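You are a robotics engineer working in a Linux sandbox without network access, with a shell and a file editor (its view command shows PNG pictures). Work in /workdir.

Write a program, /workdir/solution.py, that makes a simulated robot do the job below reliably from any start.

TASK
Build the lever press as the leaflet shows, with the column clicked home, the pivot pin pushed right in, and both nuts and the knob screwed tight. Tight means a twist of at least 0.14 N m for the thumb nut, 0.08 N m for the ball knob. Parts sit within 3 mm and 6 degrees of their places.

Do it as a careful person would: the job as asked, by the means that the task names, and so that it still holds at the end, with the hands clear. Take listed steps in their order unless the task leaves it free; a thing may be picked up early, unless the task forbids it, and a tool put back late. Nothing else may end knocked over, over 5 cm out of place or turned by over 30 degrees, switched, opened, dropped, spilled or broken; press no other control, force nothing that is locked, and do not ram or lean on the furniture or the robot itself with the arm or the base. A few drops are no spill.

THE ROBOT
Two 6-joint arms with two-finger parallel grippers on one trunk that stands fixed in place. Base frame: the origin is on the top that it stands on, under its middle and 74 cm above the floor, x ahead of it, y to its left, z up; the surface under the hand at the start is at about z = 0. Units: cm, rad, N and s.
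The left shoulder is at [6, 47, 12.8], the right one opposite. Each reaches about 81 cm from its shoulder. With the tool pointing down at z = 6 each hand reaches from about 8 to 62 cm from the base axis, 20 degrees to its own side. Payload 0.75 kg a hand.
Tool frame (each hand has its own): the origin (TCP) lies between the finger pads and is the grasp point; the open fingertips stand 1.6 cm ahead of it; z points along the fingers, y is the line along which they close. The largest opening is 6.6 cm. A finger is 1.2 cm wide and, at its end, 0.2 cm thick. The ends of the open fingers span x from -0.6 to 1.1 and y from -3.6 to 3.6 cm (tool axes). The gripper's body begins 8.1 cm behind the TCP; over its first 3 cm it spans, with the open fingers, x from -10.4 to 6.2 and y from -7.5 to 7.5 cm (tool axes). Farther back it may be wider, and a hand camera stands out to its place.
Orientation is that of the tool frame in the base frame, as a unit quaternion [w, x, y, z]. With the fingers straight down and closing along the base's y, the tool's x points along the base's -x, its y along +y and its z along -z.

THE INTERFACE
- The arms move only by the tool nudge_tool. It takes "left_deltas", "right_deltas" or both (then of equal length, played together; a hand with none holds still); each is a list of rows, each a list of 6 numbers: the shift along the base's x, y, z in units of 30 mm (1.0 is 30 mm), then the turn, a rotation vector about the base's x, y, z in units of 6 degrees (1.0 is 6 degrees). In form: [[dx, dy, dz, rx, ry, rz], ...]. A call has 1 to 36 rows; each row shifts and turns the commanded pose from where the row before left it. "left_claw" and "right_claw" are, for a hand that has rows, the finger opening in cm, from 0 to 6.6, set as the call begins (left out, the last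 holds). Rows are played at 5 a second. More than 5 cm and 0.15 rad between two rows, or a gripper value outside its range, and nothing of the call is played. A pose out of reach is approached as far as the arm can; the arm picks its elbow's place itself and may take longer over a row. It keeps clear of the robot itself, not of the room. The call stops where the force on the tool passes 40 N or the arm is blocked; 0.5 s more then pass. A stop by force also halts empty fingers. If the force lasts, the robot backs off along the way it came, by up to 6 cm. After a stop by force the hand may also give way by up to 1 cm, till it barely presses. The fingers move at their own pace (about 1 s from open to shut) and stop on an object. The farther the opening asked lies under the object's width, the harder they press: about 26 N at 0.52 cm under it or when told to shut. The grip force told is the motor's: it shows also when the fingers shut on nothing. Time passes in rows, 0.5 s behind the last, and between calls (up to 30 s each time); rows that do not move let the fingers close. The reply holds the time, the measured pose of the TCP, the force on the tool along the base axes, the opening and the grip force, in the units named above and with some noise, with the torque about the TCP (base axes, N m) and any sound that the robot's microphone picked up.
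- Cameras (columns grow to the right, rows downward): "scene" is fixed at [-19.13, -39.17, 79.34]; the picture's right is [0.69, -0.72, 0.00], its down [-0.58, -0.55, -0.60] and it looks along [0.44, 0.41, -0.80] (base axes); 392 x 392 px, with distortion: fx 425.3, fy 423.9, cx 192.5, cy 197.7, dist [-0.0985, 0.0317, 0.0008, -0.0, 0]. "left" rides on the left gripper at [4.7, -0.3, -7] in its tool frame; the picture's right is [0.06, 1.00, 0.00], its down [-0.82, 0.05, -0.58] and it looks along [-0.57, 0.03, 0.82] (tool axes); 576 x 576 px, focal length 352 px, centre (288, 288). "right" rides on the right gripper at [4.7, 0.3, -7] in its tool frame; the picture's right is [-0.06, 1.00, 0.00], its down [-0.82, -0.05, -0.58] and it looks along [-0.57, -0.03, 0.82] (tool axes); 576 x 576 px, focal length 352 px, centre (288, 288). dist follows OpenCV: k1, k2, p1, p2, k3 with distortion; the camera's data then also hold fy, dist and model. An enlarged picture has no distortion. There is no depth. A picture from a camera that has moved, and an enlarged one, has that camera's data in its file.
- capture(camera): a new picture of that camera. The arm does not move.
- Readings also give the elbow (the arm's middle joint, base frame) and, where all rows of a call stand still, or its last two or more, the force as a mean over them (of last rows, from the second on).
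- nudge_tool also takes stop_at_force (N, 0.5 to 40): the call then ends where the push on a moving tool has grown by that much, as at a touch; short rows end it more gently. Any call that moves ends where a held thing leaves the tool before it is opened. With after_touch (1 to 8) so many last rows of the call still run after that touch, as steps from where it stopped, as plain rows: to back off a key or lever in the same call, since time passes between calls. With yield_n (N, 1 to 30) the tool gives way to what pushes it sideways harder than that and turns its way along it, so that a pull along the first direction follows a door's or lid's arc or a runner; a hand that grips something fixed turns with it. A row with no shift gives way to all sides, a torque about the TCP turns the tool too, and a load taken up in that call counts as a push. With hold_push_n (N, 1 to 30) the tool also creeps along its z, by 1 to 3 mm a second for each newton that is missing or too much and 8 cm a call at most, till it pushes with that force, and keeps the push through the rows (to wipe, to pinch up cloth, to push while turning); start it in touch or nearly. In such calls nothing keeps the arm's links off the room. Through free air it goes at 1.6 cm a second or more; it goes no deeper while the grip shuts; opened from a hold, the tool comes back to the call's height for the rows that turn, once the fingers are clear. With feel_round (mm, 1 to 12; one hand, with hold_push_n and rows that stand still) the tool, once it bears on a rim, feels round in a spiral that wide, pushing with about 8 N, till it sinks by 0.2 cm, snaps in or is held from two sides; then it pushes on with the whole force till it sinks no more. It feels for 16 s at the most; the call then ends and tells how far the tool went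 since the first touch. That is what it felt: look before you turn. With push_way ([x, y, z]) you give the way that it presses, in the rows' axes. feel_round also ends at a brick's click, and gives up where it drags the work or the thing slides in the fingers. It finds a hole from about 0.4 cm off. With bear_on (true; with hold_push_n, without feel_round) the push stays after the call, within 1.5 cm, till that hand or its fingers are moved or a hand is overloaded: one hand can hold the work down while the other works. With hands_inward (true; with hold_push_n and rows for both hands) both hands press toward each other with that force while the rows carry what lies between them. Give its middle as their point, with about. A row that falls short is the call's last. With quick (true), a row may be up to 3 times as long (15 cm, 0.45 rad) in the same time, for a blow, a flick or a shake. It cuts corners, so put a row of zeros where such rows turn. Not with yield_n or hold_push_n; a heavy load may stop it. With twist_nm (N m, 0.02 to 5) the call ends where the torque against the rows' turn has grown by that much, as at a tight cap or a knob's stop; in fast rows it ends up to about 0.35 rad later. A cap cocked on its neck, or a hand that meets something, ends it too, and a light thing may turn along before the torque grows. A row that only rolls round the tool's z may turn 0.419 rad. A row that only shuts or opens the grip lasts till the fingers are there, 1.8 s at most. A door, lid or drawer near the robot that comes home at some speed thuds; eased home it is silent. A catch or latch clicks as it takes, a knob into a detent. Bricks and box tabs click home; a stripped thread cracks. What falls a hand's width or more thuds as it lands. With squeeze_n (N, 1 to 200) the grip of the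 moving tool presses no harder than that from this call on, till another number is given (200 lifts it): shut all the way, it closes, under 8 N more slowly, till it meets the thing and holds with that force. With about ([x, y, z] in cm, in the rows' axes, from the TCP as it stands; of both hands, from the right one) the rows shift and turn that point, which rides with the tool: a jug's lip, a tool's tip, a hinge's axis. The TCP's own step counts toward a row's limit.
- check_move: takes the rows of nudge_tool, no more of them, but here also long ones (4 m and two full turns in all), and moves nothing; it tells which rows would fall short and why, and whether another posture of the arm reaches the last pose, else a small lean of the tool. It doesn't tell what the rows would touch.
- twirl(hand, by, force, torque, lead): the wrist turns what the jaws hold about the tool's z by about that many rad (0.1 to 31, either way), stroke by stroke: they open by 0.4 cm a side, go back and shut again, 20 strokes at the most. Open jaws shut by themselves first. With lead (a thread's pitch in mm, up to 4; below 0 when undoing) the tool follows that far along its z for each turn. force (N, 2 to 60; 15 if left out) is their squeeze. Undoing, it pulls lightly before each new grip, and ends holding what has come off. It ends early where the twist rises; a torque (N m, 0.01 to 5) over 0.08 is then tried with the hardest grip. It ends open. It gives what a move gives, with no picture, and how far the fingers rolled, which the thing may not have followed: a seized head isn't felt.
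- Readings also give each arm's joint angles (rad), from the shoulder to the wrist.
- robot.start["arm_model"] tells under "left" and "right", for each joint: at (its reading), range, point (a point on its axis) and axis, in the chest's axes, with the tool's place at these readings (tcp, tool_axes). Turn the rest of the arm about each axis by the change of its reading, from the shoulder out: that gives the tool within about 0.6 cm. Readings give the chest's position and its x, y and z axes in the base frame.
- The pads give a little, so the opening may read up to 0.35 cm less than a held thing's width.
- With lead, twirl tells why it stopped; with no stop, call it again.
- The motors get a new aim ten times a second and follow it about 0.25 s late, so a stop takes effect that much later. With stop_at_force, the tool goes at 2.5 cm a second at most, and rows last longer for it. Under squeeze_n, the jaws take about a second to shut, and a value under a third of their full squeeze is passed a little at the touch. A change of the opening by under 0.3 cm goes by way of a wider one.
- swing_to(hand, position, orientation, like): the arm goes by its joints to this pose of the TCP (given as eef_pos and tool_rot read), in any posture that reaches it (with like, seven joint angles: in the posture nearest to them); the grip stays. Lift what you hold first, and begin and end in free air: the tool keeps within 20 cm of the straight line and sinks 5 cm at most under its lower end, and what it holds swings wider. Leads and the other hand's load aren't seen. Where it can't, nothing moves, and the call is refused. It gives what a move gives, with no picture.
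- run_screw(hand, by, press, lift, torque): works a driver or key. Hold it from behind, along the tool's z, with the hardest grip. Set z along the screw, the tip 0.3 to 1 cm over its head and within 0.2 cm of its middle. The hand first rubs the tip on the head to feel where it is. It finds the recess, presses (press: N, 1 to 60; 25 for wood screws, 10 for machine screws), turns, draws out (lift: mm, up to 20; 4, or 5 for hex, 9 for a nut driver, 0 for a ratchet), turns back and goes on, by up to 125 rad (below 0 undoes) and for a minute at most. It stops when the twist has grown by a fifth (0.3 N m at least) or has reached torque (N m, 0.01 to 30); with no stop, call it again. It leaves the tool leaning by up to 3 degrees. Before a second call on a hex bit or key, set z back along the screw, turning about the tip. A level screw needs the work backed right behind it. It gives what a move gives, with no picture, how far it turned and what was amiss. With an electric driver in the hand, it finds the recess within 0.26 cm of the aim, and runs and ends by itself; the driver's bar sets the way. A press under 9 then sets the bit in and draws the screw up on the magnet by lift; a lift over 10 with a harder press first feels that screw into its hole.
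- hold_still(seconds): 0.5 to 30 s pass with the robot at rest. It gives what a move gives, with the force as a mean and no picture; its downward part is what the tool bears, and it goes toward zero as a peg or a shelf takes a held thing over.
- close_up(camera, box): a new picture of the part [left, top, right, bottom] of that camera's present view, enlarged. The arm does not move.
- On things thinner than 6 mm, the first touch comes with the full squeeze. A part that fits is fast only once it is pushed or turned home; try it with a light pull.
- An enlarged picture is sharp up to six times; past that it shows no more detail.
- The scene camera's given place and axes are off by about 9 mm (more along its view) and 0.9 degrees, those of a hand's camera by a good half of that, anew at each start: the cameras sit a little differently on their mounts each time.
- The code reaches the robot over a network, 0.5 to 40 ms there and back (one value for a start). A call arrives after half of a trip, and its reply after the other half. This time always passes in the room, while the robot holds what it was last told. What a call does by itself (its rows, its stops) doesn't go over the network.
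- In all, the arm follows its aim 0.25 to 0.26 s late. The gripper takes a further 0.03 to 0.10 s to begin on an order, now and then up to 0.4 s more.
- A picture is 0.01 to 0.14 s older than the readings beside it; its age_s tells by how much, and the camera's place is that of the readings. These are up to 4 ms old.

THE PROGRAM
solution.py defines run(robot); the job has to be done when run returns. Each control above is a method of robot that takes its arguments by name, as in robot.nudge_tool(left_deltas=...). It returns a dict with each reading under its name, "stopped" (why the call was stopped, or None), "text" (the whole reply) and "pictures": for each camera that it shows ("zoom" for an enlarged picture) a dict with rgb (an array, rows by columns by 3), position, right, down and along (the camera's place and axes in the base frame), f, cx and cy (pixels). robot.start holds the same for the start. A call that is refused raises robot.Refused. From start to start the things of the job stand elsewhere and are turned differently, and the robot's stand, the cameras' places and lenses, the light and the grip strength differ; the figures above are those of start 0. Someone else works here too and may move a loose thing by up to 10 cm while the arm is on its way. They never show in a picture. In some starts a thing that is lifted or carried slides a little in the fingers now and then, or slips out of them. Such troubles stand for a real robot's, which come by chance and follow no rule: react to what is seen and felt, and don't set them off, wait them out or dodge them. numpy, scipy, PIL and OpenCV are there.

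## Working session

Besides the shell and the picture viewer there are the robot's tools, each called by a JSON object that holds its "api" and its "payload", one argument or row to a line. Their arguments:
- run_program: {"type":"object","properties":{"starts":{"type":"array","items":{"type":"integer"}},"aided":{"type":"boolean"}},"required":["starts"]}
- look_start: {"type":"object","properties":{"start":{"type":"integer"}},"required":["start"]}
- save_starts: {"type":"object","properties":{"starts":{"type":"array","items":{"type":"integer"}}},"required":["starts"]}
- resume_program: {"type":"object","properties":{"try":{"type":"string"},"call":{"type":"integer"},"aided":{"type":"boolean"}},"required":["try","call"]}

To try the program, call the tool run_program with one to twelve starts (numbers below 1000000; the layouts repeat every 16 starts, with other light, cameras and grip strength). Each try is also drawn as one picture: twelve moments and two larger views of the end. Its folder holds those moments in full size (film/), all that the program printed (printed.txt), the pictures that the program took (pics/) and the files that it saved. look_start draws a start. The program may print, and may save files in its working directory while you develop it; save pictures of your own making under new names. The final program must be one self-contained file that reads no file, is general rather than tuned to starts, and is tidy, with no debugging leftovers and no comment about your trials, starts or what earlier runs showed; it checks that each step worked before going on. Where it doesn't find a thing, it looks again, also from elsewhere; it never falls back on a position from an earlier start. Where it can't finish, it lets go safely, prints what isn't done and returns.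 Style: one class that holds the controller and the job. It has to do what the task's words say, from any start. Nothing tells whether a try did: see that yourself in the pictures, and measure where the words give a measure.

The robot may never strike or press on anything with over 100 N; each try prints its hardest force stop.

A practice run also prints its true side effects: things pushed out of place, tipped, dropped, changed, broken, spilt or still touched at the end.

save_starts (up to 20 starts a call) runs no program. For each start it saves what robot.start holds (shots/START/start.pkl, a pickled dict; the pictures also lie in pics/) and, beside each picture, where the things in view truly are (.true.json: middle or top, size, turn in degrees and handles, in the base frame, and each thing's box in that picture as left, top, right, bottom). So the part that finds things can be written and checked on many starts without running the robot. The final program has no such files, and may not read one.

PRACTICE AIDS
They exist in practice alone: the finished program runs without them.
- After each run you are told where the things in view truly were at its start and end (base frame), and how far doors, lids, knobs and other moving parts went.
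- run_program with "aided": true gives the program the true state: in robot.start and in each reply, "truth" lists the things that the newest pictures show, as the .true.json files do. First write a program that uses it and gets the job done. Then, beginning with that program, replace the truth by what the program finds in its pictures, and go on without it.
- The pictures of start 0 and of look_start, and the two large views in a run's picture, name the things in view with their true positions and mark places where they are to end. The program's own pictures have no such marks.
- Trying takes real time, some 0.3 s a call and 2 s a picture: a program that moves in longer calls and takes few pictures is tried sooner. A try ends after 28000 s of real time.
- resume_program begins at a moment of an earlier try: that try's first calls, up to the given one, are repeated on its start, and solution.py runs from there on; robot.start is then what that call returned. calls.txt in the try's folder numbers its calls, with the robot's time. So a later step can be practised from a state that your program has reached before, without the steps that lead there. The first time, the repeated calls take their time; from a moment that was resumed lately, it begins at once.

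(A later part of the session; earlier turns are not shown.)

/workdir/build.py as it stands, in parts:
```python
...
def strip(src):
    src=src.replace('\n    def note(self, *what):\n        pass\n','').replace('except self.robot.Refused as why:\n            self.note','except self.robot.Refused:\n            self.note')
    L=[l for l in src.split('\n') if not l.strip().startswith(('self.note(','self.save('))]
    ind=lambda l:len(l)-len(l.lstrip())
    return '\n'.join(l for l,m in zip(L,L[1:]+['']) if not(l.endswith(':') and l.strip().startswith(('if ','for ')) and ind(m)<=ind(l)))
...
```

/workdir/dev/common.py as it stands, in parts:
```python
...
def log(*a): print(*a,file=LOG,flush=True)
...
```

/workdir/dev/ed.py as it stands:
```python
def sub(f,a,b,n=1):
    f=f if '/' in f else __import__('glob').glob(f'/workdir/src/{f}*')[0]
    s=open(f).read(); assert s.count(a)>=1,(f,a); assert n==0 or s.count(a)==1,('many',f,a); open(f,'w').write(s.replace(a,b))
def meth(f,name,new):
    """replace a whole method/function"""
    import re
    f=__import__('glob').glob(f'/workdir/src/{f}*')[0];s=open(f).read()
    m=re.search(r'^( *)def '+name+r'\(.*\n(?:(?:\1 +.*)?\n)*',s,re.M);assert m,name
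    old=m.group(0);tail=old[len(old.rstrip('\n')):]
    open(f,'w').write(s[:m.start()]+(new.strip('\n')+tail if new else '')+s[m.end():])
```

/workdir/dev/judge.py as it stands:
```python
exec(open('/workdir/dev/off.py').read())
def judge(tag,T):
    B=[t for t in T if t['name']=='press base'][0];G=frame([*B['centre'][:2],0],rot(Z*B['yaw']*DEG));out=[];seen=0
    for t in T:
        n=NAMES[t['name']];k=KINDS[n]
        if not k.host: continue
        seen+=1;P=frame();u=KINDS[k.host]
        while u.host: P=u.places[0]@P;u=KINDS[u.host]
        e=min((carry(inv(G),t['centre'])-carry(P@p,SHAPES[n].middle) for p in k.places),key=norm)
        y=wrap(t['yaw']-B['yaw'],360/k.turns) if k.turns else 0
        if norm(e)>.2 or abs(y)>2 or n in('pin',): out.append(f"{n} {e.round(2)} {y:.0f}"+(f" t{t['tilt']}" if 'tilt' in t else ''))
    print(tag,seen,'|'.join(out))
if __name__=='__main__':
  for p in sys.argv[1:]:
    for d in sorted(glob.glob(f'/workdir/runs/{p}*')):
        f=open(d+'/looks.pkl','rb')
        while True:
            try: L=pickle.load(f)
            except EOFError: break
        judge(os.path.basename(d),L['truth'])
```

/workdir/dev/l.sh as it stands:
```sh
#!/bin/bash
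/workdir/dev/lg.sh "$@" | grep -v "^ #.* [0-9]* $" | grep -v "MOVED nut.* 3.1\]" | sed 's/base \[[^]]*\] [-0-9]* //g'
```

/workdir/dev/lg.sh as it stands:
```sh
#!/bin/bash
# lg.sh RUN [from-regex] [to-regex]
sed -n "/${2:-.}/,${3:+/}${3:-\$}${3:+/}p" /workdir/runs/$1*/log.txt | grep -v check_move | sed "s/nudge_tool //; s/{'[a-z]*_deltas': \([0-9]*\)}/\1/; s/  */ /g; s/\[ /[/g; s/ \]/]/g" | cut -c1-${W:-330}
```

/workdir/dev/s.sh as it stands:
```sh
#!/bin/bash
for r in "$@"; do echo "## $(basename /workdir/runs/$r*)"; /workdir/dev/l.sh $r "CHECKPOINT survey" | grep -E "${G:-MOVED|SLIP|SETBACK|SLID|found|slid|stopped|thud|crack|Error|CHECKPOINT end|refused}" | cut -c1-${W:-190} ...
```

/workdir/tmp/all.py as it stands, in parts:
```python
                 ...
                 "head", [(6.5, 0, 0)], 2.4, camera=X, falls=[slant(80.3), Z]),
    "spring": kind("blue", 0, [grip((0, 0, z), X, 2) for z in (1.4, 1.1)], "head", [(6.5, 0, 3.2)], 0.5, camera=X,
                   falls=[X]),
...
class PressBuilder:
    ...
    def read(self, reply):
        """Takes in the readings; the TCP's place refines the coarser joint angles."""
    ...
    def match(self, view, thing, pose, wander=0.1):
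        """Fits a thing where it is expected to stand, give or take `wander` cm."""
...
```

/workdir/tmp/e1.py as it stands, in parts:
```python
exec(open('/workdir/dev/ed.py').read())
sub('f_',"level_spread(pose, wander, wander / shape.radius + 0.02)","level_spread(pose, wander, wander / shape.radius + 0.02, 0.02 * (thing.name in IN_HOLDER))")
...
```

{"api": "run_program", "payload": {
  "starts": [1601,1603,1606,1610,1614],
  "aided": true
}}

```text
start 1601: the program ran to its end; ended at 1503 s after 1189 calls; force stops 0; side effects: none; picture: runs/072_start1601/film.png
truly, at the start (base frame, cm): press base middle [33.9, -7.1, 1.9], turned 176.0 degrees; die plate middle [2.5, 29.0, 0.5], turned 61.0 degrees; brass nest middle [28.3, 6.7, 1.2], turned -10.0 degrees; press head middle [33.1, 12.4, 4.4], turned -179.0 degrees; guide bush middle [37.3, -43.3, 1.9], turned -3.0 degrees; return spring middle [4.5, -9.6, 1.1], turned 3.0 degrees; steel ram middle [38.4, -21.0, 5.2], turned -78.0 degrees; finger guard middle [39.5, -26.1, 3.4], turned -78.0 degrees; pivot pin middle [9.9, -27.2, 0.9], turned -121.0 degrees; thumb nut middle [12.4, 21.3, 0.7], turned 103.0 degrees; thumb nut middle [33.2, 38.7, 0.7], turned -145.0 degrees; square column middle [34.3, 18.6, 5.6], turned -95.0 degrees; ball knob middle [7.9, -34.4, 1.4], turned 15.0 degrees; wooden holder middle [39.0, -23.5, 1.5], turned -78.0 degrees; leaflet middle [55.7, -3.4, 13.3], turned -89.0 degrees
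truly, at the end (base frame, cm): press base middle [31.3, -9.8, 1.9], turned 174.0 degrees; die plate middle [30.8, -9.7, 1.9], turned 174.0 degrees; brass nest middle [30.7, -9.7, 2.6], turned -6.0 degrees; press head middle [33.9, -10.1, 14.8], turned 174.0 degrees; finger guard middle [24.9, -9.1, 4.4], turned 174.0 degrees; red lever middle [30.1, -9.6, 18.3], turned 173.0 degrees; pivot pin middle [34.5, -9.5, 18.0], turned 174.0 degrees; thumb nut middle [30.4, -12.9, 3.1], turned 94.0 degrees; thumb nut middle [31.1, -6.6, 3.1], turned -116.0 degrees; square column middle [37.2, -10.4, 7.0], turned -96.0 degrees; ball knob middle [24.5, -8.9, 19.9], turned -157.0 degrees; wooden holder middle [38.9, -23.6, 1.5], turned -79.0 degrees
The press is built.

start 1603: the program ran to its end; ended at 1523 s after 1193 calls; force stops 0; side effects: none; picture: runs/072_start1603/film.png
truly, at the start (base frame, cm): press base middle [26.6, 3.0, 1.9], turned 35.0 degrees; die plate middle [52.4, 38.6, 0.5], turned -81.0 degrees; brass nest middle [18.0, 17.9, 1.2], turned 136.0 degrees; press head middle [28.3, 42.1, 4.4], turned -55.0 degrees; guide bush middle [21.6, -37.0, 1.9], turned 160.0 degrees; return spring middle [23.3, -10.5, 1.1], turned 138.0 degrees; steel ram middle [37.9, -18.7, 5.2], turned -76.0 degrees; finger guard middle [39.2, -23.8, 3.4], turned -76.0 degrees; red lever middle [29.5, -17.4, 1.6], turned -96.0 degrees; pivot pin middle [34.7, -33.7, 0.9], turned -102.0 degrees; thumb nut middle [13.0, 17.5, 0.7], turned -90.0 degrees; thumb nut middle [7.1, 31.1, 0.7], turned 5.0 degrees; square column middle [47.4, 25.2, 5.6], turned -121.0 degrees; ball knob middle [13.4, -33.8, 1.4], turned 43.0 degrees; wooden holder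 middle [38.5, -21.2, 1.5], turned -76.0 degrees; leaflet middle [58.2, -4.1, 13.3], turned -93.0 degrees
truly, at the end (base frame, cm): press base middle [18.7, -3.0, 1.9], turned 50.0 degrees; die plate middle [19.1, -2.5, 1.9], turned -130.0 degrees; brass nest middle [19.1, -2.5, 2.6], turned -130.0 degrees; press head middle [17.0, -5.0, 14.8], turned 50.0 degrees; guide bush middle [19.0, -2.6, 12.1], turned 1.0 degrees; return spring middle [19.1, -2.5, 14.6], turned 51.0 degrees; steel ram middle [19.0, -2.6, 11.9], turned 109.0 degrees; finger guard middle [22.8, 2.0, 4.4], turned 50.0 degrees; red lever middle [19.6, -2.1, 18.3], turned 48.0 degrees; pivot pin middle [17.3, -5.9, 18.0], turned 51.0 degrees; thumb nut middle [21.5, -4.6, 3.1], turned 133.0 degrees; thumb nut middle [16.6, -0.5, 3.1], turned 79.0 degrees; square column middle [14.9, -7.6, 7.0], turned 50.0 degrees; ball knob middle [23.3, 2.1, 19.9], turned 167.0 degrees; wooden holder middle [38.5, -21.3, 1.5], turned -75.0 degrees; blue carton middle [22.0, -75.0, 1.7], turned 7.0 degrees
Setback: the nest slipped out of the fingers.
The press is built.

start 1606: the program ran to its end; ended at 1505 s after 1255 calls; force stops 0; side effects: none; picture: runs/072_start1606/film.png
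truly, at the start (base frame, cm): press base middle [20.5, -0.4, 1.9], turned -158.0 degrees; die plate middle [-10.9, 36.6, 0.5], turned -156.0 degrees; brass nest middle [2.9, 28.4, 1.2], turned 47.0 degrees; press head middle [20.1, 24.3, 4.4], turned -96.0 degrees; guide bush middle [16.6, 11.7, 1.9], turned 119.0 degrees; return spring middle [40.9, -31.6, 1.1], turned 106.0 degrees; steel ram middle [30.5, -14.8, 5.2], turned -104.0 degrees; finger guard middle [29.3, -19.9, 3.4], turned -104.0 degrees; red lever middle [8.3, -17.8, 1.6], turned 180.0 degrees; pivot pin middle [11.6, -26.8, 0.9], turned -89.0 degrees; thumb nut middle [11.2, 21.1, 0.7], turned -106.0 degrees; thumb nut middle [25.0, 37.3, 0.7], turned 78.0 degrees; square column middle [26.6, 30.1, 5.6], turned -61.0 degrees; ball knob middle [-0.1, -30.7, 1.4], turned -52.0 degrees; wooden holder middle [29.9, -17.4, 1.5], turned -104.0 degrees; leaflet middle [46.4, 4.8, 13.3], turned -89.0 degrees
truly, at the end (base frame, cm): press base middle [20.5, -0.4, 1.9], turned -158.0 degrees; die plate middle [20.0, -0.6, 1.9], turned 22.0 degrees; brass nest middle [20.0, -0.6, 2.6], turned 22.0 degrees; press head middle [23.0, 0.6, 14.8], turned -158.0 degrees; guide bush middle [20.0, -0.5, 12.2], turned 153.0 degrees; return spring middle [19.9, -0.6, 14.6], turned -68.0 degrees; steel ram middle [20.0, -0.5, 11.9], turned -99.0 degrees; finger guard middle [14.6, -2.8, 4.4], turned 22.0 degrees; red lever middle [19.4, -0.7, 18.3], turned -160.0 degrees; pivot pin middle [23.2, 1.4, 18.0], turned -158.0 degrees; thumb nut middle [18.9, 2.4, 3.1], turned 79.0 degrees; thumb nut middle [21.3, -3.6, 3.1], turned 157.0 degrees; square column middle [26.1, 1.8, 7.0], turned -158.0 degrees; ball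 knob middle [14.1, -2.7, 19.9], turned -2.0 degrees; wooden holder middle [29.8, -17.6, 1.5], turned -103.0 degrees; leaflet middle [46.4, 4.8, 13.3], turned -89.0 degrees
Setback: the plate is not where it was.
The press is built.

start 1610: the program ran to its end; ended at 1577 s after 1206 calls; force stops 0; side effects: none; picture: runs/072_start1610/film.png
truly, at the start (base frame, cm): press base middle [16.0, 10.4, 1.9], turned -112.0 degrees; die plate middle [37.4, 9.6, 0.5], turned 56.0 degrees; brass nest middle [33.2, 35.3, 1.2], turned -86.0 degrees; press head middle [34.1, 24.1, 4.4], turned -87.0 degrees; guide bush middle [28.5, 1.5, 1.9], turned 5.0 degrees; return spring middle [30.7, -6.7, 1.1], turned -20.0 degrees; steel ram middle [40.1, -26.2, 5.2], turned -113.0 degrees; finger guard middle [38.1, -31.0, 3.4], turned -113.0 degrees; red lever middle [27.2, -16.6, 1.6], turned -112.0 degrees; pivot pin middle [16.4, -17.7, 0.9], turned -76.0 degrees; thumb nut middle [20.5, 33.4, 0.7], turned 73.0 degrees; thumb nut middle [20.2, 42.5, 0.7], turned 119.0 degrees; square column middle [43.0, 25.1, 5.6], turned -101.0 degrees; ball knob middle [25.1, -34.3, 1.4], turned -90.0 degrees; wooden holder middle [39.1, -28.6, 1.5], turned -113.0 degrees; leaflet middle [56.9, 5.3, 13.3], turned -93.0 degrees
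truly, at the end (base frame, cm): press base middle [15.9, 10.5, 1.9], turned -113.0 degrees; die plate middle [15.7, 10.0, 1.9], turned 67.0 degrees; brass nest middle [15.7, 10.0, 2.6], turned -113.0 degrees; press head middle [17.0, 12.9, 14.8], turned -113.0 degrees; guide bush middle [15.7, 9.9, 12.1], turned -118.0 degrees; steel ram middle [15.7, 9.9, 11.9], turned 54.0 degrees; finger guard middle [13.5, 4.6, 4.4], turned 67.0 degrees; red lever middle [15.5, 9.4, 18.3], turned -113.0 degrees; pivot pin middle [16.5, 13.6, 18.0], turned -113.0 degrees; thumb nut middle [12.8, 11.2, 3.1], turned -160.0 degrees; thumb nut middle [18.7, 8.8, 3.1], turned -60.0 degrees; square column middle [18.3, 16.0, 7.0], turned -113.0 degrees; ball knob middle [13.3, 4.2, 19.9], turned -7.0 degrees; wooden holder middle [38.9, -28.7, 1.5], turned -112.0 degrees
Setback: the spring has slid in the fingers.
The press is built.

start 1614: the program ran to its end; ended at 1770 s after 1501 calls; force stops 0; side effects: none; picture: runs/072_start1614/film.png
truly, at the start (base frame, cm): press base middle [15.7, -0.8, 1.9], turned -110.0 degrees; die plate middle [5.0, 23.1, 0.5], turned 88.0 degrees; brass nest middle [33.1, 5.7, 1.2], turned -58.0 degrees; press head middle [18.5, 41.1, 4.4], turned 39.0 degrees; return spring middle [17.5, -22.7, 1.1], turned -38.0 degrees; steel ram middle [32.9, -28.8, 5.2], turned -60.0 degrees; finger guard middle [35.5, -33.3, 3.4], turned -60.0 degrees; red lever middle [37.2, -8.4, 1.6], turned 154.0 degrees; pivot pin middle [12.1, -35.3, 0.9], turned -119.0 degrees; thumb nut middle [16.9, 19.5, 0.7], turned 35.0 degrees; thumb nut middle [21.9, 33.3, 0.7], turned 153.0 degrees; square column middle [37.1, 16.7,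 5.6], turned -57.0 degrees; ball knob middle [20.6, -39.8, 1.4], turned -175.0 degrees; wooden holder middle [34.2, -31.0, 1.5], turned -60.0 degrees; leaflet middle [56.4, -2.8, 13.3], turned -90.0 degrees
truly, at the end (base frame, cm): press base middle [15.7, -0.8, 1.9], turned -110.0 degrees; die plate middle [15.6, -1.3, 1.9], turned 70.0 degrees; brass nest middle [15.6, -1.3, 2.6], turned 70.0 degrees; press head middle [16.6, 1.7, 14.8], turned -110.0 degrees; guide bush middle [15.5, -1.3, 12.1], turned -164.0 degrees; return spring middle [15.5, -1.3, 14.6], turned 18.0 degrees; steel ram middle [15.5, -1.3, 11.9], turned -20.0 degrees; finger guard middle [13.5, -6.8, 4.4], turned 70.0 degrees; red lever middle [15.2, -1.9, 18.3], turned -112.0 degrees; pivot pin middle [16.1, 2.4, 18.0], turned -110.0 degrees; thumb nut middle [12.5, -0.2, 3.1], turned -101.0 degrees; thumb nut middle [18.5, -2.4, 3.1], turned -147.0 degrees; square column middle [17.7, 4.8, 7.0], turned -110.0 degrees; ball knob middle [13.1, -7.2, 19.9], turned 160.0 degrees; wooden holder middle [34.1, -31.1, 1.5], turned -60.0 degrees
Setback: the plate is not where it was.
Setback: the spring would not go in.
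Setback: the knob has slid in the fingers.
The press is built.
```

```bash
cd /workdir && python3 dev/judge.py 072 | cut -c1-200; G="SETBACK|SLIP|SLID|MOVED|Error" N=14 W=130 dev/s.sh 072_start1601 072_start1603 072_start1606 072_start1610 072_start1614
```

```text
072_start1601 13 pin [0.15 0.12 0.  ] 0 t91|knob [ 0.21 -0.18 -0.25] 0 t2|lever [ 0.21 -0.07 -0.1 ] -1 t2
072_start1603 13 lever [ 0.27 -0.11 -0.1 ] -2 t2|pin [ 0.18 -0.04  0.  ] 1 t92|knob [ 0.21 -0.25 -0.25] 0 t2
072_start1606 13 lever [ 0.13 -0.13 -0.1 ] -2 t2|pin [0.12 0.09 0.  ] 0 t91|knob [ 0.15 -0.26 -0.25] 0 t2
072_start1610 13 bush [ 0.13  0.05 -0.15] 0 t1|spring [ 0.22  0.09 -0.1 ] 0 t1|lever [ 0.17  0.06 -0.1 ] 0 t1|pin [ 0.21  0.09 -0.  ] 0 t91|knob [ 0.17  0.07 -0.25] 0 t1
072_start1614 13 lever [ 0.2  -0.09 -0.1 ] -2 t2|pin [0.16 0.03 0.  ] 0 t92|knob [ 0.25 -0.25 -0.25] 0 t2
## 072_start1601
 SLID TRUE [-0.2 0.08 1.] yaw 1 tilt 11 z [16.6, 22.2] 0
 MOVED pin #1000..1001 [34.5 -9. 17.9] 174.0 -> [34.4 -9.7 18.] 174.0 tilt 88 tools [22. 38. 27.] [35. -5. 19.]
## 072_start1603
 SLIP plate #89 [0.16 0.85 0.06] tool [35. -2. 17.] at [34.9, -3.6, 15.6] tilt 1 w 3.96
 SLIP nut #153 [-0.8 -0.61 -0.12] tool [20. 6. 13.] at [20.1, 5.8, 11.7] tilt 30 w 2.18
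 SLIP nut #154 [0.82 -0.29 0.2] tool [35. 1. 5.] at [35.3, -0.5, 3.7] tilt 0 w 2.18
 SLIP nut #285 [-0.03 -0.83 -0.] tool [9. 9. 5.] at [8.5, 8.7, 3.8] tilt 0 w 2.09
 SETBACK the nest slipped out of the fingers
 SLIP nest #432 [-0.59 -0.66 0.03] tool [22. -1. 8.] at [22.4, -1.6, 6.9] tilt 1 w 2.18
 SLIP column #514 [0.08 -1.05 0.2] tool [22. -0. 25.] at [22.8, -1.2, 19.3] tilt 10 w 1.56
 SLIP head #608 [0.61 -0.72 0.1] tool [15. -1. 22.] at [15.9, -1.4, 18.3] tilt 1 w 2.78
 SLIP ram #827 [0.09 0.74 0.06] tool [21. -4. 28.] at [21.3, -4.3, 22.6] tilt 0 w 2.1
 SLIP lever #879 [0.07 -0.71 0.07] tool [19. -6. 24.] at [19.8, -6.2, 23.0] tilt 6 w 1.15
 SLIP pin #978 [0.45 -0.63 0.31] tool [22. -11. 20.] at [22.3, -10.2, 19.4] tilt 96 w 1.9
 SLIP knob #1098 [0.6 0.56 0.05] tool [19. 3. 24.] at [19.4, 2.5, 23.2] tilt 1 w 2.84
## 072_start1606
 SLID TRUE [14.98 -46.05 2.8] yaw 3 tilt 20 z [2.7, 6.7] 0
 SLIP plate #123 [-0.37 0.81 0.17] tool [8. 8. 10.] at [8.3, 8.3, 7.5] tilt 56 w 4.0
 SLID TRUE [7.55 -12.64 5.6] yaw 156 tilt 56 z [3.5, 11.5] 0
 MOVED plate #127..128 [8.4 8.6 4.1] 0.0 -> [8.4 10.6 0.5] 0.0 tilt 0 tools [8. 9. 6.] [22. -37. 27.]
 SETBACK the plate is not where it was
 SLIP nut #219 [0.76 -0.31 0.48] tool [7. 13. 10.] at [8.5, 12.0, 9.0] tilt 0 w 2.15
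 SLIP nut #359 [-0.01 1.27 0.03] tool [22. 25. 18.] at [22.2, 25.7, 16.2] tilt 21 w 2.2
 SLIP nut #360 [0.54 -0.45 0.31] tool [7. 13. 5.] at [8.3, 11.9, 3.8] tilt 0 w 2.2
 SLIP spring #836 [0.19 0.7 0.01] tool [25. -19. 18.] at [24.8, -20.3, 16.4] tilt 24 w 1.82
 MOVED pin #1092..1093 [23. 1.9 17.9] -159.0 -> [23.3 1.2 18.] -158.0 tilt 88 tools [21. 6. 18.] [22. -38. 27.]
## 072_start1610
 SLIP plate #92 [0.84 0.24 -0.24] tool [16. 10. 7.] at [15.9, 9.8, 6.2] tilt 1 w 3.93
 SLIP nut #166 [-0.75 -0.36 -0.44] tool [29. 11. 16.] at [28.5, 11.6, 15.0] tilt 12 w 2.13
 SLIP nut #309 [-0.69 0.26 -0.5] tool [22. -1. 5.] at [22.1, -0.3, 3.9] tilt 1 w 2.17
 SLIP guard #522 [-1.2 1.56 0.21] tool [23. -2. 20.] at [22.4, -2.5, 17.4] tilt 1 w 0.36
 SLIP bush #656 [-0.75 0.56 0.5] tool [23. -1. 7.] at [22.3, -0.1, 4.5] tilt 1 w 2.36
 SLIP bush #679 [0.35 1.04 -0.01] tool [16. 11. 19.] at [15.8, 10.1, 16.7] tilt 1 w 2.48
 SLIP spring #728 [-0.61 1.25 0.49] tool [24. -1. 5.] at [22.5, -0.4, 4.1] tilt 3 w 1.86
 SLIP spring #755 [0.81 0.96 0.08] tool [15. 8. 18.] at [14.7, 7.1, 17.2] tilt 0 w 1.88
 SLID TRUE [3.1 0.22 2.5] yaw 40 tilt 0 z [16.1, 18.3] 0
 SETBACK the spring has slid in the fingers
 SLID TRUE [6.23 10.24 -10.2] yaw 4 tilt 22 z [3.0, 6.1] 0
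 MOVED spring #771..772 [21.8 -0.3 2.2] -141.0 -> [22. -0.7 1.1] -144.0 tilt 0 tools [23. -0. 3.] [22. -38. 27.]
 SLIP spring #795 [1.25 -0.41 -0.04] tool [16. 6. 18.] at [14.9, 5.9, 16.8] tilt 6 w 1.88
 SLIP ram #834 [-0.65 0.48 0.34] tool [23. -0. 13.] at [22.3, -0.2, 7.7] tilt 0 w 2.06
## 072_start1614
 MOVED plate #107..108 [5. 23.1 0.5] 88.0 -> [2. 16.7 0.5] 81.0 tilt 0 tools [23. 36. 27.] [22. -38. 27.]
 SETBACK the plate is not where it was
 SLIP nut #180 [-0.48 -1.53 0.49] tool [29. 1. 15.] at [28.3, 1.0, 13.5] tilt 1 w 2.09
 SLIP nut #313 [0.04 -2.4 -0.08] tool [29. 1. 10.] at [27.8, 1.8, 8.6] tilt 4 w 2.1
 SLIP nest #427 [-1.1 -0.95 0.55] tool [29. -0. 6.] at [28.4, 0.6, 4.1] tilt 1 w 2.16
 SLIP guard #494 [-0.59 -1.23 0.05] tool [15. -5. 11.] at [14.3, -4.1, 7.8] tilt 0 w 0.38
 SLIP column #531 [-1.08 -0.4 -0.09] tool [17. 1. 17.] at [16.5, 1.9, 11.4] tilt 0 w 1.53
 SLIP head #710 [-1.28 -0.27 -0.78] tool [34. 3. 8.] at [34.1, 3.9, 7.1] tilt 1 w 2.17
 SLIP head #733 [-0.9 -0.64 -0.01] tool [21. 2. 23.] at [20.3, 2.6, 18.9] tilt 0 w 2.77
 SLIP bush #803 [0.96 -0.97 0.42] tool [29. -1. 7.] at [28.3, 0.6, 4.9] tilt 1 w 2.42
 SLIP spring #895 [-1.35 -0.16 0.66] tool [29. -0. 11.] at [28.6, 1.1, 10.3] tilt 0 w 1.82
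 SETBACK the spring would not go in
 SLIP spring #999 [1.22 -0.53 0.] tool [29. -0. 5.] at [28.6, 0.7, 3.8] tilt 1 w 1.82
 SLIP lever #1101 [2.04 0.55 0.17] tool [36. -1. 10.] at [35.3, -0.6, 9.2] tilt 6 w 1.14
```

```bash
cd /workdir && dev/l.sh 072_start1614 "CHECKPOINT bush" "CHECKPOINT spring" | grep -v "^ #" | cut -c1-150 | head -70; echo; dev/l.sh 072_start1610 "CHECKPOINT bush" "CHECKPOINT spring" | grep -v "^ #" | cut -c1-150 | sed -n 9,24p
```

```text
CHECKPOINT bush real 617 cpu 83 854
 ===== spring right 9.4 (5.6, -30) [0. 0. 1. 29. 0. -0.] False
 fit#883 spring 0.76 len 14 [0.08 -0.11 -0.22] [0.07 0.7 1.54]
 fit#886 spring 0.73 len 14 [-0. 0. -0.] [0.06 0.1 0.01]
 fit#888 spring 0.67 len 13 [-0.02 -0.03 0.05] [0.1 0.21 0.]
 took [0.04 0.11 -0.02] 3.47
 fit#891 spring held 0.62 len 10 [0.03 -0.09 -0.05] [-1.22 0.08 0.07]
 SLIP spring #895 [-1.35 -0.16 0.66] tool [29. -0. 11.] at [28.6, 1.1, 10.3] tilt 0 w 1.82
 fit#897 spring held 0.70 len 10 [-0.01 0.19 0.09] [4.33 0.11 0.]
 fit#903 spring 0.68 len 14 [-0.13 0.1 -0.06] [0.44 0.07 -0.94]
 ===== spring right 1.9 (0, 0) False False
 fit#909 spring 0.75 len 16 [0.03 -0.14 0.04] [-0.11 0. -0.6]
 fit#912 spring 0.67 len 16 [0.04 -0. -0.01] [0.06 0.11 0.]
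 fit#914 spring 0.68 len 16 [0.02 0.04 0.04] [0.02 0.15 -0.]
 took [0.06 0.08 0.02] 3.52
 fit#917 spring held 0.74 len 14 [0.01 0.01 0.09] [-1.89 0.71 -0.03]
 fit#921 spring held 0.73 len 14 [-0. -0.02 -0.03] [0.15 0.04 -0.03]
 fit#921 head 0.82 len 46 [-0.08 0. -0.08] [0.03 0.39 0.07]
 fit#924 spring held 0.72 len 14 [-0. 0.05 0.08] [0.2 -0.16 0.02]
 fit#924 head 0.78 len 34 [-0.02 -0.03 0.02] [-0.05 0.28 -0.04]
 settled [-0.03 -0.02 0.82] TRUE [-0.09 0.04 0.5] yaw -126 tilt 1 z [14.0, 16.3] 0
 entered [-0.11 0.02 0.28] TRUE [-0.15 -0.09 -0.1] yaw -126 tilt 1 z [13.5, 15.7] 0
 entered [-0.04 -0.01 0.29] TRUE [-0.18 0.01 -0.1] yaw -126 tilt 1 z [13.5, 15.7] 0
 fit#932 spring held 0.71 len 13 [0. 0.01 -0.04] [0.64 -0.1 0.]
 entered [-0.04 -0. 0.25] TRUE [-0.18 0.01 -0.1] yaw -126 tilt 1 z [13.5, 15.7] 0
 fit#936 spring held 0.68 len 14 [0. -0.03 -0.01] [-0.75 -0.04 -0.02]
 fit#936 head 0.80 len 46 [-0.06 -0.03 -0.08] [0.06 0.41 0.07]
 fit#939 spring held 0.73 len 14 [-0. 0.02 0.04] [0.3 0.15 0.02]
 fit#939 head 0.78 len 36 [0.01 -0.03 0.02] [-0.02 0.32 -0.19]
 settled [0.02 0.01 0.86] TRUE [-0.18 0.01 0.5] yaw -126 tilt 1 z [14.1, 16.3] 0
 entered [0.01 0.02 0.25] TRUE [-0.18 0.01 -0.1] yaw -126 tilt 1 z [13.5, 15.7] 0
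 entered [0.01 0.02 0.26] TRUE [-0.09 0.04 -0.1] yaw -126 tilt 0 z [13.5, 15.7] 0
 fit#949 spring held 0.74 len 12 [0.01 0.01 0.01] [0.24 -0.11 -0.01]
 entered [0.01 -0.02 0.25] TRUE [0. 0.08 -0.1] yaw -126 tilt 0 z [13.5, 15.7] 0
 fit#953 spring held 0.72 len 14 [-0. -0.05 -0.06] [-0.6 0.1 -0.01]
 fit#953 head 0.82 len 46 [-0.01 -0.01 -0.07] [0.05 0.36 0.04]
 fit#956 spring held 0.71 len 14 [-0.01 0.04 0.08] [0.03 0.09 0.02]
 fit#956 head 0.77 len 33 [-0. -0.02 0.02] [-0.12 0.35 -0.1]
 settled [0. 0.02 0.79] TRUE [-0.09 0.04 0.4] yaw -126 tilt 1 z [14.0, 16.2] 0
 entered [-0.04 -0. 0.27] TRUE [-0.09 0.04 -0.1] yaw -126 tilt 1 z [13.5, 15.7] 0
 entered [-0.02 -0. 0.28] TRUE [-0.09 0.04 -0.1] yaw -126 tilt 1 z [13.5, 15.7] 0
 fit#962 spring held 0.74 len 12 [0.01 0. -0.02] [0.42 -0.24 -0.01]
 entered [-0.03 -0.01 0.25] TRUE [-0.09 0.04 -0.1] yaw -126 tilt 1 z [13.5, 15.7] 0
 fit#966 spring held 0.70 len 14 [-0. -0.03 -0.03] [-0.49 0.16 -0.01]
 fit#966 head 0.81 len 45 [-0.05 0.03 -0.08] [0.03 0.36 -0.15]
 fit#969 spring held 0.73 len 14 [-0.01 0.02 0.05] [0.01 0.13 0.01]
 fit#969 head 0.78 len 35 [0.02 -0.04 0.03] [0.04 0.33 -0.03]
 settled [-0.05 -0.01 0.91] TRUE [-0.06 -0.05 0.5] yaw -126 tilt 1 z [14.1, 16.4] 0
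 entered [-0.01 0.03 0.3] TRUE [-0.09 0.04 -0.1] yaw -126 tilt 1 z [13.5, 15.7] 0
 entered [-0.01 0.02 0.3] TRUE [-0.09 0.04 -0.1] yaw -126 tilt 1 z [13.5, 15.7] 0
 fit#977 spring held 0.73 len 13 [0.01 0.01 -0.01] [0.45 -0.19 -0.]
 entered [-0.02 0.01 0.28] TRUE [-0.09 0.04 -0.1] yaw -126 tilt 1 z [13.5, 15.7] 0
 fit#981 spring held 0.68 len 14 [-0. -0.05 -0.07] [-0.47 0.04 0.]
 fit#981 head 0.80 len 46 [-0.05 -0.02 -0.1] [0.04 0.4 -0.03]
 fit#984 spring held 0.74 len 14 [-0. 0.04 0.07] [-0.01 0.03 0.01]
 fit#984 head 0.78 len 35 [0.03 -0.01 0.04] [0.01 0.33 -0.1]
 settled [-0.01 -0.01 0.96] TRUE [-0.09 0.04 0.6] yaw -126 tilt 1 z [14.2, 16.4] 0
 entered [-0.03 0.01 0.29] TRUE [-0.06 -0.05 -0.1] yaw -126 tilt 1 z [13.5, 15.7] 0
 entered [-0. 0.02 0.29] TRUE [-0.09 0.04 -0.1] yaw -126 tilt 1 z [13.5, 15.7] 0
 fit#990 spring held 0.73 len 12 [0.01 0.01 -0.02] [0.6 -0.06 -0.01]
 entered [-0.01 0.01 0.27] TRUE [-0.09 0.04 -0.1] yaw -126 tilt 1 z [13.5, 15.7] 0
 SETBACK the spring would not go in
 SLIP spring #999 [1.22 -0.53 0.] tool [29. -0. 5.] at [28.6, 0.7, 3.8] tilt 1 w 1.82
 fit#1000 spring held 0.77 len 14 [-0.01 -0.05 -0.04] [-0.99 -0.68 0.02]
 fit#1006 spring 0.78 len 16 [0.14 -0.11 0.13] [0.01 -0.14 -0.01]
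 fit#1013 head 0.77 len 66 [0.02 0.05 -0.05] [0.17 0.75 0.03]
 fit#1013 bush 0.65 len 19 [0. -0. -0.07] [0.54 -0.8 -0.11]
 gap [0.] TRUE [0.04 -0.02 -0.05] yaw -54 tilt 1 z [10.3, 14.0] 0
 ===== spring right 2.1 (0, -8) False False
 fit#1019 spring 0.72 len 16 [-0.01 -0.07 -0.15] [0.09 0.29 -0.54]

 fit#729 spring held 0.74 len 10 [0.01 0.28 0.12] [5.68 0.11 0.09]
 fit#735 spring 0.69 len 14 [-0.12 -0.05 0.02] [0.21 -0.13 -0.04]
 ===== spring left 1.7 (0, 0) False False
 fit#741 spring 0.77 len 16 [0.09 0.01 -0.1] [-0.08 0.02 0.08]
 fit#744 spring 0.69 len 16 [0.01 -0. -0.05] [0.04 0. -0.01]
 fit#748 spring 0.70 len 16 [0.02 0.04 -0.04] [-0.05 0.02 0.]
 took [-0.05 0.05 -0.02] 3.48
 fit#751 spring held 0.70 len 14 [0.03 -0.06 -0.02] [-0.28 -0.3 0.03]
 SLIP spring #755 [0.81 0.96 0.08] tool [15. 8. 18.] at [14.7, 7.1, 17.2] tilt 0 w 1.88
 SLID TRUE [3.1 0.22 2.5] yaw 40 tilt 0 z [16.1, 18.3] 0
 fit#756 spring held 0.76 len 11 [-0.05 1.35 0.36] [68.14 0.11 -0.31]
 SETBACK the spring has slid in the fingers
 SLID TRUE [6.23 10.24 -10.2] yaw 4 tilt 22 z [3.0, 6.1] 0
 fit#764 spring held 0.62 len 14 [-0.01 -2.02 1.4] [-73.68 -0.11 -0.08]
 fit#768 spring held 0.60 len 14 [0.01 -0.1 -0.07] [-1.58 -0.2 -0.01]
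 MOVED spring #771..772 [21.8 -0.3 2.2] -141.0 -> [22. -0.7 1.1] -144.0 tilt 0 tools [23. -0. 3.] [22. -38. 27.]
```

```bash
cd /workdir && for d in runs/06[235]_* runs/072_*; do r=$(basename $d); echo $r $(dev/l.sh $r "CHECKPOINT bush" "CHECKPOINT spring" | grep -E "entered|settled" | head -4 | sed -E 's/ *(s|e)[a-z]+ \[[^ ]+ [^ ]+ ([^]]*)\] TRUE.* z \[([^,]*),.*/\1 \2 (\3)/' | tr '\n' ' '); done
```

```text
062_start34 s 0.87 (14.1) e 0.23 (13.5) e 0.23 (13.5) e 0.25 (13.5)
062_start36
062_start39 s 0.89 (14.2) e 0.09 (13.5) e 0.09 (13.5) e 0.08 (13.5)
062_start43
062_start44 s 0.87 (14.4) e -0.08 (13.5) e -0.08 (13.5) e -0.05 (13.5)
062_start48 s 1. (14.3) e 0.28 (13.4) e 0.3 (13.4) e 0.15 (13.4)
062_start49 s 0.88 (14.5) e -0.1 (13.5) e -0.1 (13.5) e -0.1 (13.5)
062_start51 s 0.85 (14.2) e 0.13 (13.5) e 0.13 (13.5) e 0.09 (13.5)
062_start53 s 0.9 (14.3) e 0.06 (13.5) e 0.06 (13.5) e -0.05 (13.5)
062_start54 s 0.83 (14.0) e 0.21 (13.5) e 0.21 (13.5) e 0.16 (13.5)
062_start56 s 0.99 (14.6) e -0.14 (13.5) e -0.14 (13.5) e -0.2 (13.5)
062_start57 s 0.93 (14.6) e -0.17 (13.5) e -0.17 (13.5) e -0.15 (13.5)
063_start50 s 0.87 (14.1) e 0.11 (13.5) e 0.11 (13.5) e -0.08 (13.5)
063_start52 s 0.78 (14.1) e 0.61 (13.9) e 0.15 (13.5) e 0.14 (13.5)
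063_start55 s 0.87 (14.2) e 0.11 (13.5) e 0.11 (13.5) e 0.12 (13.5)
063_start58 s 0.82 (14.4) e -0.14 (13.5) e -0.14 (13.5) e -0.13 (13.5)
063_start59 s 0.88 (14.1) e 0.1 (13.5) e 0.1 (13.5) e -0.14 (13.5)
063_start60 s 0.88 (14.4) e -0.05 (13.5) e -0.05 (13.5) e -0.04 (13.5)
063_start61 s 0.9 (14.4) e 0. (13.5) e 0. (13.5) e -0.01 (13.5)
063_start62 s 0.8 (14.5) e -0.21 (13.5) e -0.21 (13.5) e -0.11 (13.5)
063_start63 s 0.92 (14.5) e -0.06 (13.5) e -0.06 (13.5) e -0.11 (13.5)
063_start64 s 0.93 (14.4) e -0.05 (13.5) e -0.05 (13.5) e -0.06 (13.5)
063_start65 s 0.95 (14.6) e -0.24 (13.5) e -0.24 (13.5) e -0.23 (13.5)
063_start67 s 0.95 (14.4) e 0.05 (13.5) e 0.05 (13.5) e 0.07 (13.5)
065_start104 s 0.88 (14.4) e -0.04 (13.5) e -0.04 (13.5) e 0.09 (13.5)
065_start111 s 0.93 (14.5) e -0.06 (13.5) e -0.06 (13.5) e 0.03 (13.5)
065_start66 s 0.9 (14.2) e 0.13 (13.5) e 0.13 (13.5) e -0. (13.5)
065_start68 s 0.79 (14.0) e 0.28 (13.5) e 0.28 (13.5) e 0.3 (13.5)
065_start69 s 1.01 (14.5) e -0.06 (13.5) e -0.06 (13.5) e -0.07 (13.5)
065_start70 s 0.82 (14.0) e 0.72 (13.9) e 0.68 (13.8) e 0.47 (13.7)
065_start72 s 0.99 (14.2) e 0.28 (13.5) e 0.29 (13.5) e 0.31 (13.5)
065_start73 s 0.78 (14.4) e -0.17 (13.5) e -0.17 (13.5) e -0.23 (13.5)
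065_start80 s 0.87 (14.2) e 0.24 (13.4) e 0.19 (13.4) e 0.13 (13.4)
065_start81 s 0.84 (14.5) e -0.13 (13.5) e -0.13 (13.5) e -0.16 (13.5)
065_start82 s 0.89 (14.2) e 0.06 (13.5) e 0.06 (13.5) e -0.13 (13.5)
065_start83 s 0.89 (14.5) e -0.18 (13.5) e -0.18 (13.5) e -0.15 (13.5)
072_start1601 s 0.9 (14.3) e 0.08 (13.5) e 0.08 (13.5) e -0.28 (13.5)
072_start1603 s 0.79 (14.3) e 0. (13.5) e 0. (13.5) e -0.01 (13.5)
072_start1606 s 0.82 (14.3) e -0.06 (13.5) e -0.06 (13.5) e -0.07 (13.5)
072_start1610 s 0.95 (14.5) e -0.1 (13.5) e -0.1 (13.5) e -0.07 (13.5)
072_start1614 s 0.82 (14.0) e 0.28 (13.5) e 0.29 (13.5) e 0.25 (13.5)
```

```bash
cd /workdir && python3 - <<'E'
exec(open('/workdir/dev/ed.py').read())
sub('b_','[(6.5, 0, 3.2)], 0.5, camera=X','[(6.5, 0, 3.2)], 0.65, camera=X')
E
cat > dev/st.py <<'E'
import sys,glob,re,collections,numpy as np
S=collections.defaultdict(list);E=collections.defaultdict(list);G=collections.defaultdict(list);F=collections.defaultdict(list)
for p in sys.argv[1:]:
  for d in sorted(glob.glob(f'/workdir/runs/{p}*/log.txt')):
    r=d.split('/')[-2].replace('_start','/');cur=None
    for l in open(d):
        if 'SETBACK' in l: S[l.strip()[8:]].append(r)
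        if m:=re.search(r'===== (\w+)',l): cur=m.group(1);E[cur].append(0)
        if 'settled' in l: E[cur][-1]+=1
        if m:=re.match(r' *gap \[([^]]*)\]',l): G[cur].append(m.group(1).split())
        if (m:=re.match(r' *found (\w+) ([\d.]+)',l)) and not cur: F[m.group(1)].append(float(m.group(2)))
for k,v in sorted(S.items(),key=lambda x:-len(x[1])): print(len(v),k,*v)
for k,v in E.items(): print(k,'entries',dict(sorted(collections.Counter(v).items())),'looks',dict(collections.Counter(map(len,G[k]))),'first gaps',sorted(float(g[0]) for g in G[k])[-5:],'survey min',sorted(F[k])[:3],len(F[k]))
E
python3 dev/st.py 063 065 072
```

```text
5 the ram is not where it was 065/111 065/111 065/111 065/111 065/111
4 the lever slipped out of the fingers 063/55 063/55 063/58 065/69
4 the nut is not where it was 063/59 063/62 065/69 065/73
4 the plate is not where it was 065/69 065/82 072/1606 072/1614
3 the bush slipped out of the fingers 063/61 063/61 065/70
2 the nut slipped out of the fingers 063/63 065/80
2 the nest slipped out of the fingers 063/65 072/1603
2 the nut has slid in the fingers 065/69 065/73
2 the right arm has no clear way 065/69 065/69
2 the spring would not go in 065/72 072/1614
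2 the spring has slid in the fingers 065/83 072/1610
1 the lever has slid in the fingers 063/52
1 the pin slipped out of the fingers 063/52
1 the lever has turned in the fingers 063/55
1 the guard is not home 063/58
1 the guard has turned in the fingers 063/58
1 the guard has slid in the fingers 063/58
1 the guard is not where it was 063/58
1 the nest has slid in the fingers 063/60
1 the nest is not where it was 063/60
1 the column slipped out of the fingers 063/62
1 the ram slipped out of the fingers 063/65
1 the fingers missed the pin 063/65
1 the plate has slid in the fingers 065/70
1 the head slipped out of the fingers 065/80
1 the knob has slid in the fingers 072/1614
plate entries {0: 15, 1: 29} looks {1: 29} first gaps [0.0, 0.0, 0.0, 0.0, 0.0] survey min [0.56, 0.61, 0.63] 29
nut entries {0: 41, 1: 58} looks {1: 58} first gaps [0.1, 0.11, 0.12, 0.16, 0.19] survey min [0.59, 0.6, 0.6] 58
nest entries {0: 10, 1: 29, 2: 1} looks {1: 29, 2: 1} first gaps [0.11, 0.12, 0.13, 0.14, 0.23] survey min [0.58, 0.58, 0.6] 29
guard entries {0: 3, 1: 29, 2: 1} looks {1: 29, 3: 1, 2: 1} first gaps [0.11, 0.11, 0.13, 0.17, inf] survey min [] 0
column entries {0: 12, 1: 29} looks {1: 29} first gaps [0.13, 0.13, 0.13, 0.14, 0.21] survey min [0.56, 0.58, 0.58] 29
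head entries {0: 19, 1: 28, 2: 1} looks {1: 29} first gaps [0.0, 0.01, 0.02, 0.03, 0.03] survey min [0.63, 0.64, 0.66] 29
bush entries {0: 8, 1: 29} looks {1: 29} first gaps [0.0, 0.0, 0.0, 0.0, 0.0] survey min [0.56, 0.56, 0.57] 29
spring entries {0: 10, 1: 27, 2: 2, 5: 2} looks {1: 31} first gaps [0.0, 0.01, 0.02, 0.03, 0.08] survey min [0.58, 0.62, 0.64] 29
ram entries {0: 10, 1: 28, 2: 1} looks {1: 29} first gaps [0.01, 0.01, 0.01, 0.02, 0.04] survey min [] 0
lever entries {0: 10, 1: 30} looks {1: 30} first gaps [0.09, 0.09, 0.09, 0.1, 0.11] survey min [0.67, 0.69, 0.7] 29
pin entries {0: 10, 1: 27, 2: 2} looks {} first gaps [] survey min [0.59, 0.6, 0.61] 29
tamp entries {0: 58} looks {1: 58} first gaps [0.04, 0.04, 0.04, 0.05, 0.05] survey min [] 0
knob entries {0: 18, 1: 29} looks {1: 29} first gaps [0.18, 0.21, 0.24, 0.25, 0.27] survey min [0.68, 0.69, 0.7] 29
```

```bash
cd /workdir && cat dev/drop.py; for d in runs/05[069]_* runs/06[235]_* runs/072_*; do grep -E "left the tool|found truly" $d/log.txt | grep -A1 "left the tool" | grep -v "^--" | sed -E 's/.*deltas.: ([0-9]+)\} (\[[^]]*\]).*/rows \1 at \2/; s/ +/ /g; s/yaw.* tilt ([0-9]+) believed.*/t\1/' | paste - - | sed "s/^/$(basename $d) /"; done | cut -c1-110
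```

```text
class D2(Dev):
    def fitting(s,thing,among,bound=np.inf,count=6):
        return [Bag(arm=g.arm,hold=g.hold,cost=g.cost,turns=[*g.turns,frame()]) for g in among if g.hold.rank==0 and abs(g.hold.tilt)<=(30 if count==1 and thing.pose[2,2]>.99 else 8)][:count]
def run(robot):
    if not ARGS: b=D2(robot);b.survey();b.save('survey')
    else: b=D2(robot,*ARGS[0].split(':'))
    rng=np.random.default_rng(int(abs(b.arms[0].errors[0])*1e7))
    for t in b.parts:
        if getattr(t,'tested',0): continue
        bad=False;nowhere=0
        for k in range(7):
            try:
                if bad:
                    for a in b.arms: b.free_hand(a)
                bad=False;b.locate(b.root(t));b.locate(t)
                if getattr(t,'dropped',0) and (t.pose[2,2]>.99 or t.name=='lever'): break
                if getattr(t,'dropped',0): b.save(t.name+str(k))
                p=b.plan(t);b.note('=====',t.name,p.arm.name,round(p.cost,1),(p.hold.rank,p.hold.tilt),p.stop is not None and p.stop[:3,2:].T.ravel())
                t.tried.append((p.hold.rank,p.hold.tilt));top=t.pose[2,2]<.9;b.grasp(t,p);b.lift(p.arm,top)
                if not getattr(t,'dropped',0): t.dropped=1;b.drop(p.arm,rng)
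                b.put_down(p.arm,*[p.stop][:p.stop is not None]);t.lost=top
            except (Setback,robot.Refused) as why:
                b.note('SETBACK',why);bad=True
                if 'nowhere' in str(why): break
            except Exception: log(traceback.format_exc());print('CRASH');bad=True;break
        try:
            for a in b.arms: b.free_hand(a)
        except Exception: log(traceback.format_exc())
        t.tested=1;c=t.pose[:3,3] if t.pose is not None else 0
        log('   RESULT',t.name,k,[(u['centre'],u['tilt']) for u in sorted(b.robot.truth.get(t.name,[]),key=lambda u:norm(u['centre']-c))[:1]]);b.save(t.name)
    b.save('end')
059_start32 rows 24 at [10.51 28.19 10.04]	 found truly [9.6, 31.7, 0.7] t0
059_start35 rows 22 at [19.07 -1.65 7.13]	 found truly [17.8, 2.5, 2.1] t0
059_start37 rows 24 at [12.16 15.69 8. ]	 found truly [10.3, 22.3, 0.9] t40
059_start47 rows 33 at [26.28 2.21 10.27]	 found truly [27.8, 3.9, 1.3] t24
062_start34 rows 19 at [24.88 12.29 10.42]	 found truly [26.5, 19.3, 0.7] t0
062_start36 rows 3 at [19.79 5.84 4.49]	 #397 swing_to l t=549 {} [19.79 5.84 4.49] F [-1.2 2.9 -0.5] w 0.03 1
062_start36  found truly [19.1, 2.5, 1.9] t0	
062_start43 rows 20 at [14.18 0.48 9.98]	 found truly [17.2, -0.1, 1.1] t90
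062_start57 rows 22 at [30.14 8.78 6.19]	 found truly [32.0, 11.7, 0.9] t40
063_start52 rows 7 at [ 12.59 -19.1 5.95]	 found truly [13.1, -20.4, 0.9] t90
063_start55 rows 35 at [ 28.22 -16.16 11.26]	 found truly [29.9, -17.6, 1.6] t0
063_start55 rows 7 at [34.93 -1.57 6.11]	 found truly [34.7, -0.3, 1.6] t0
063_start58 rows 17 at [29.9 -6.59 5.38]	 found truly [25.2, -8.3, 0.6] t90
063_start61 rows 7 at [ 28.86 -47.02 8.3 ]	 found truly [28.6, -47.1, 1.9] t0
063_start61 rows 36 at [ 29.07 -47.17 8.42]	 found truly [28.7, -47.7, 1.9] t0
063_start62 rows 15 at [38.08 17.65 15.62]	 found truly [36.8, 16.7, 5.6] t0
063_start63 rows 22 at [14.71 12.65 7.82]	 found truly [12.9, 18.6, 0.7] t0
063_start65 rows 16 at [28.31 -6.71 8.77]	 found truly [28.5, -2.4, 1.8] t27
063_start65 rows 7 at [ 38.32 -20.69 14.53]	 found truly [38.4, -21.0, 5.2] t0
065_start69 rows 7 at [ 28.77 -24.08 6.33]	 found truly [28.9, -23.0, 1.6] t0
065_start70 rows 7 at [15.62 10.08 8.59]	 found truly [16.4, 11.8, 1.9] t0
065_start80 rows 7 at [ 9.59 31.79 6.49]	 found truly [8.9, 31.4, 0.7] t0
065_start80 rows 24 at [11.68 2.66 11.21]	 found truly [15.7, 3.0, 2.8] t74
072_start1603 rows 12 at [18.36 18.46 7.06]	 found truly [18.2, 18.6, 1.2] t0
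```

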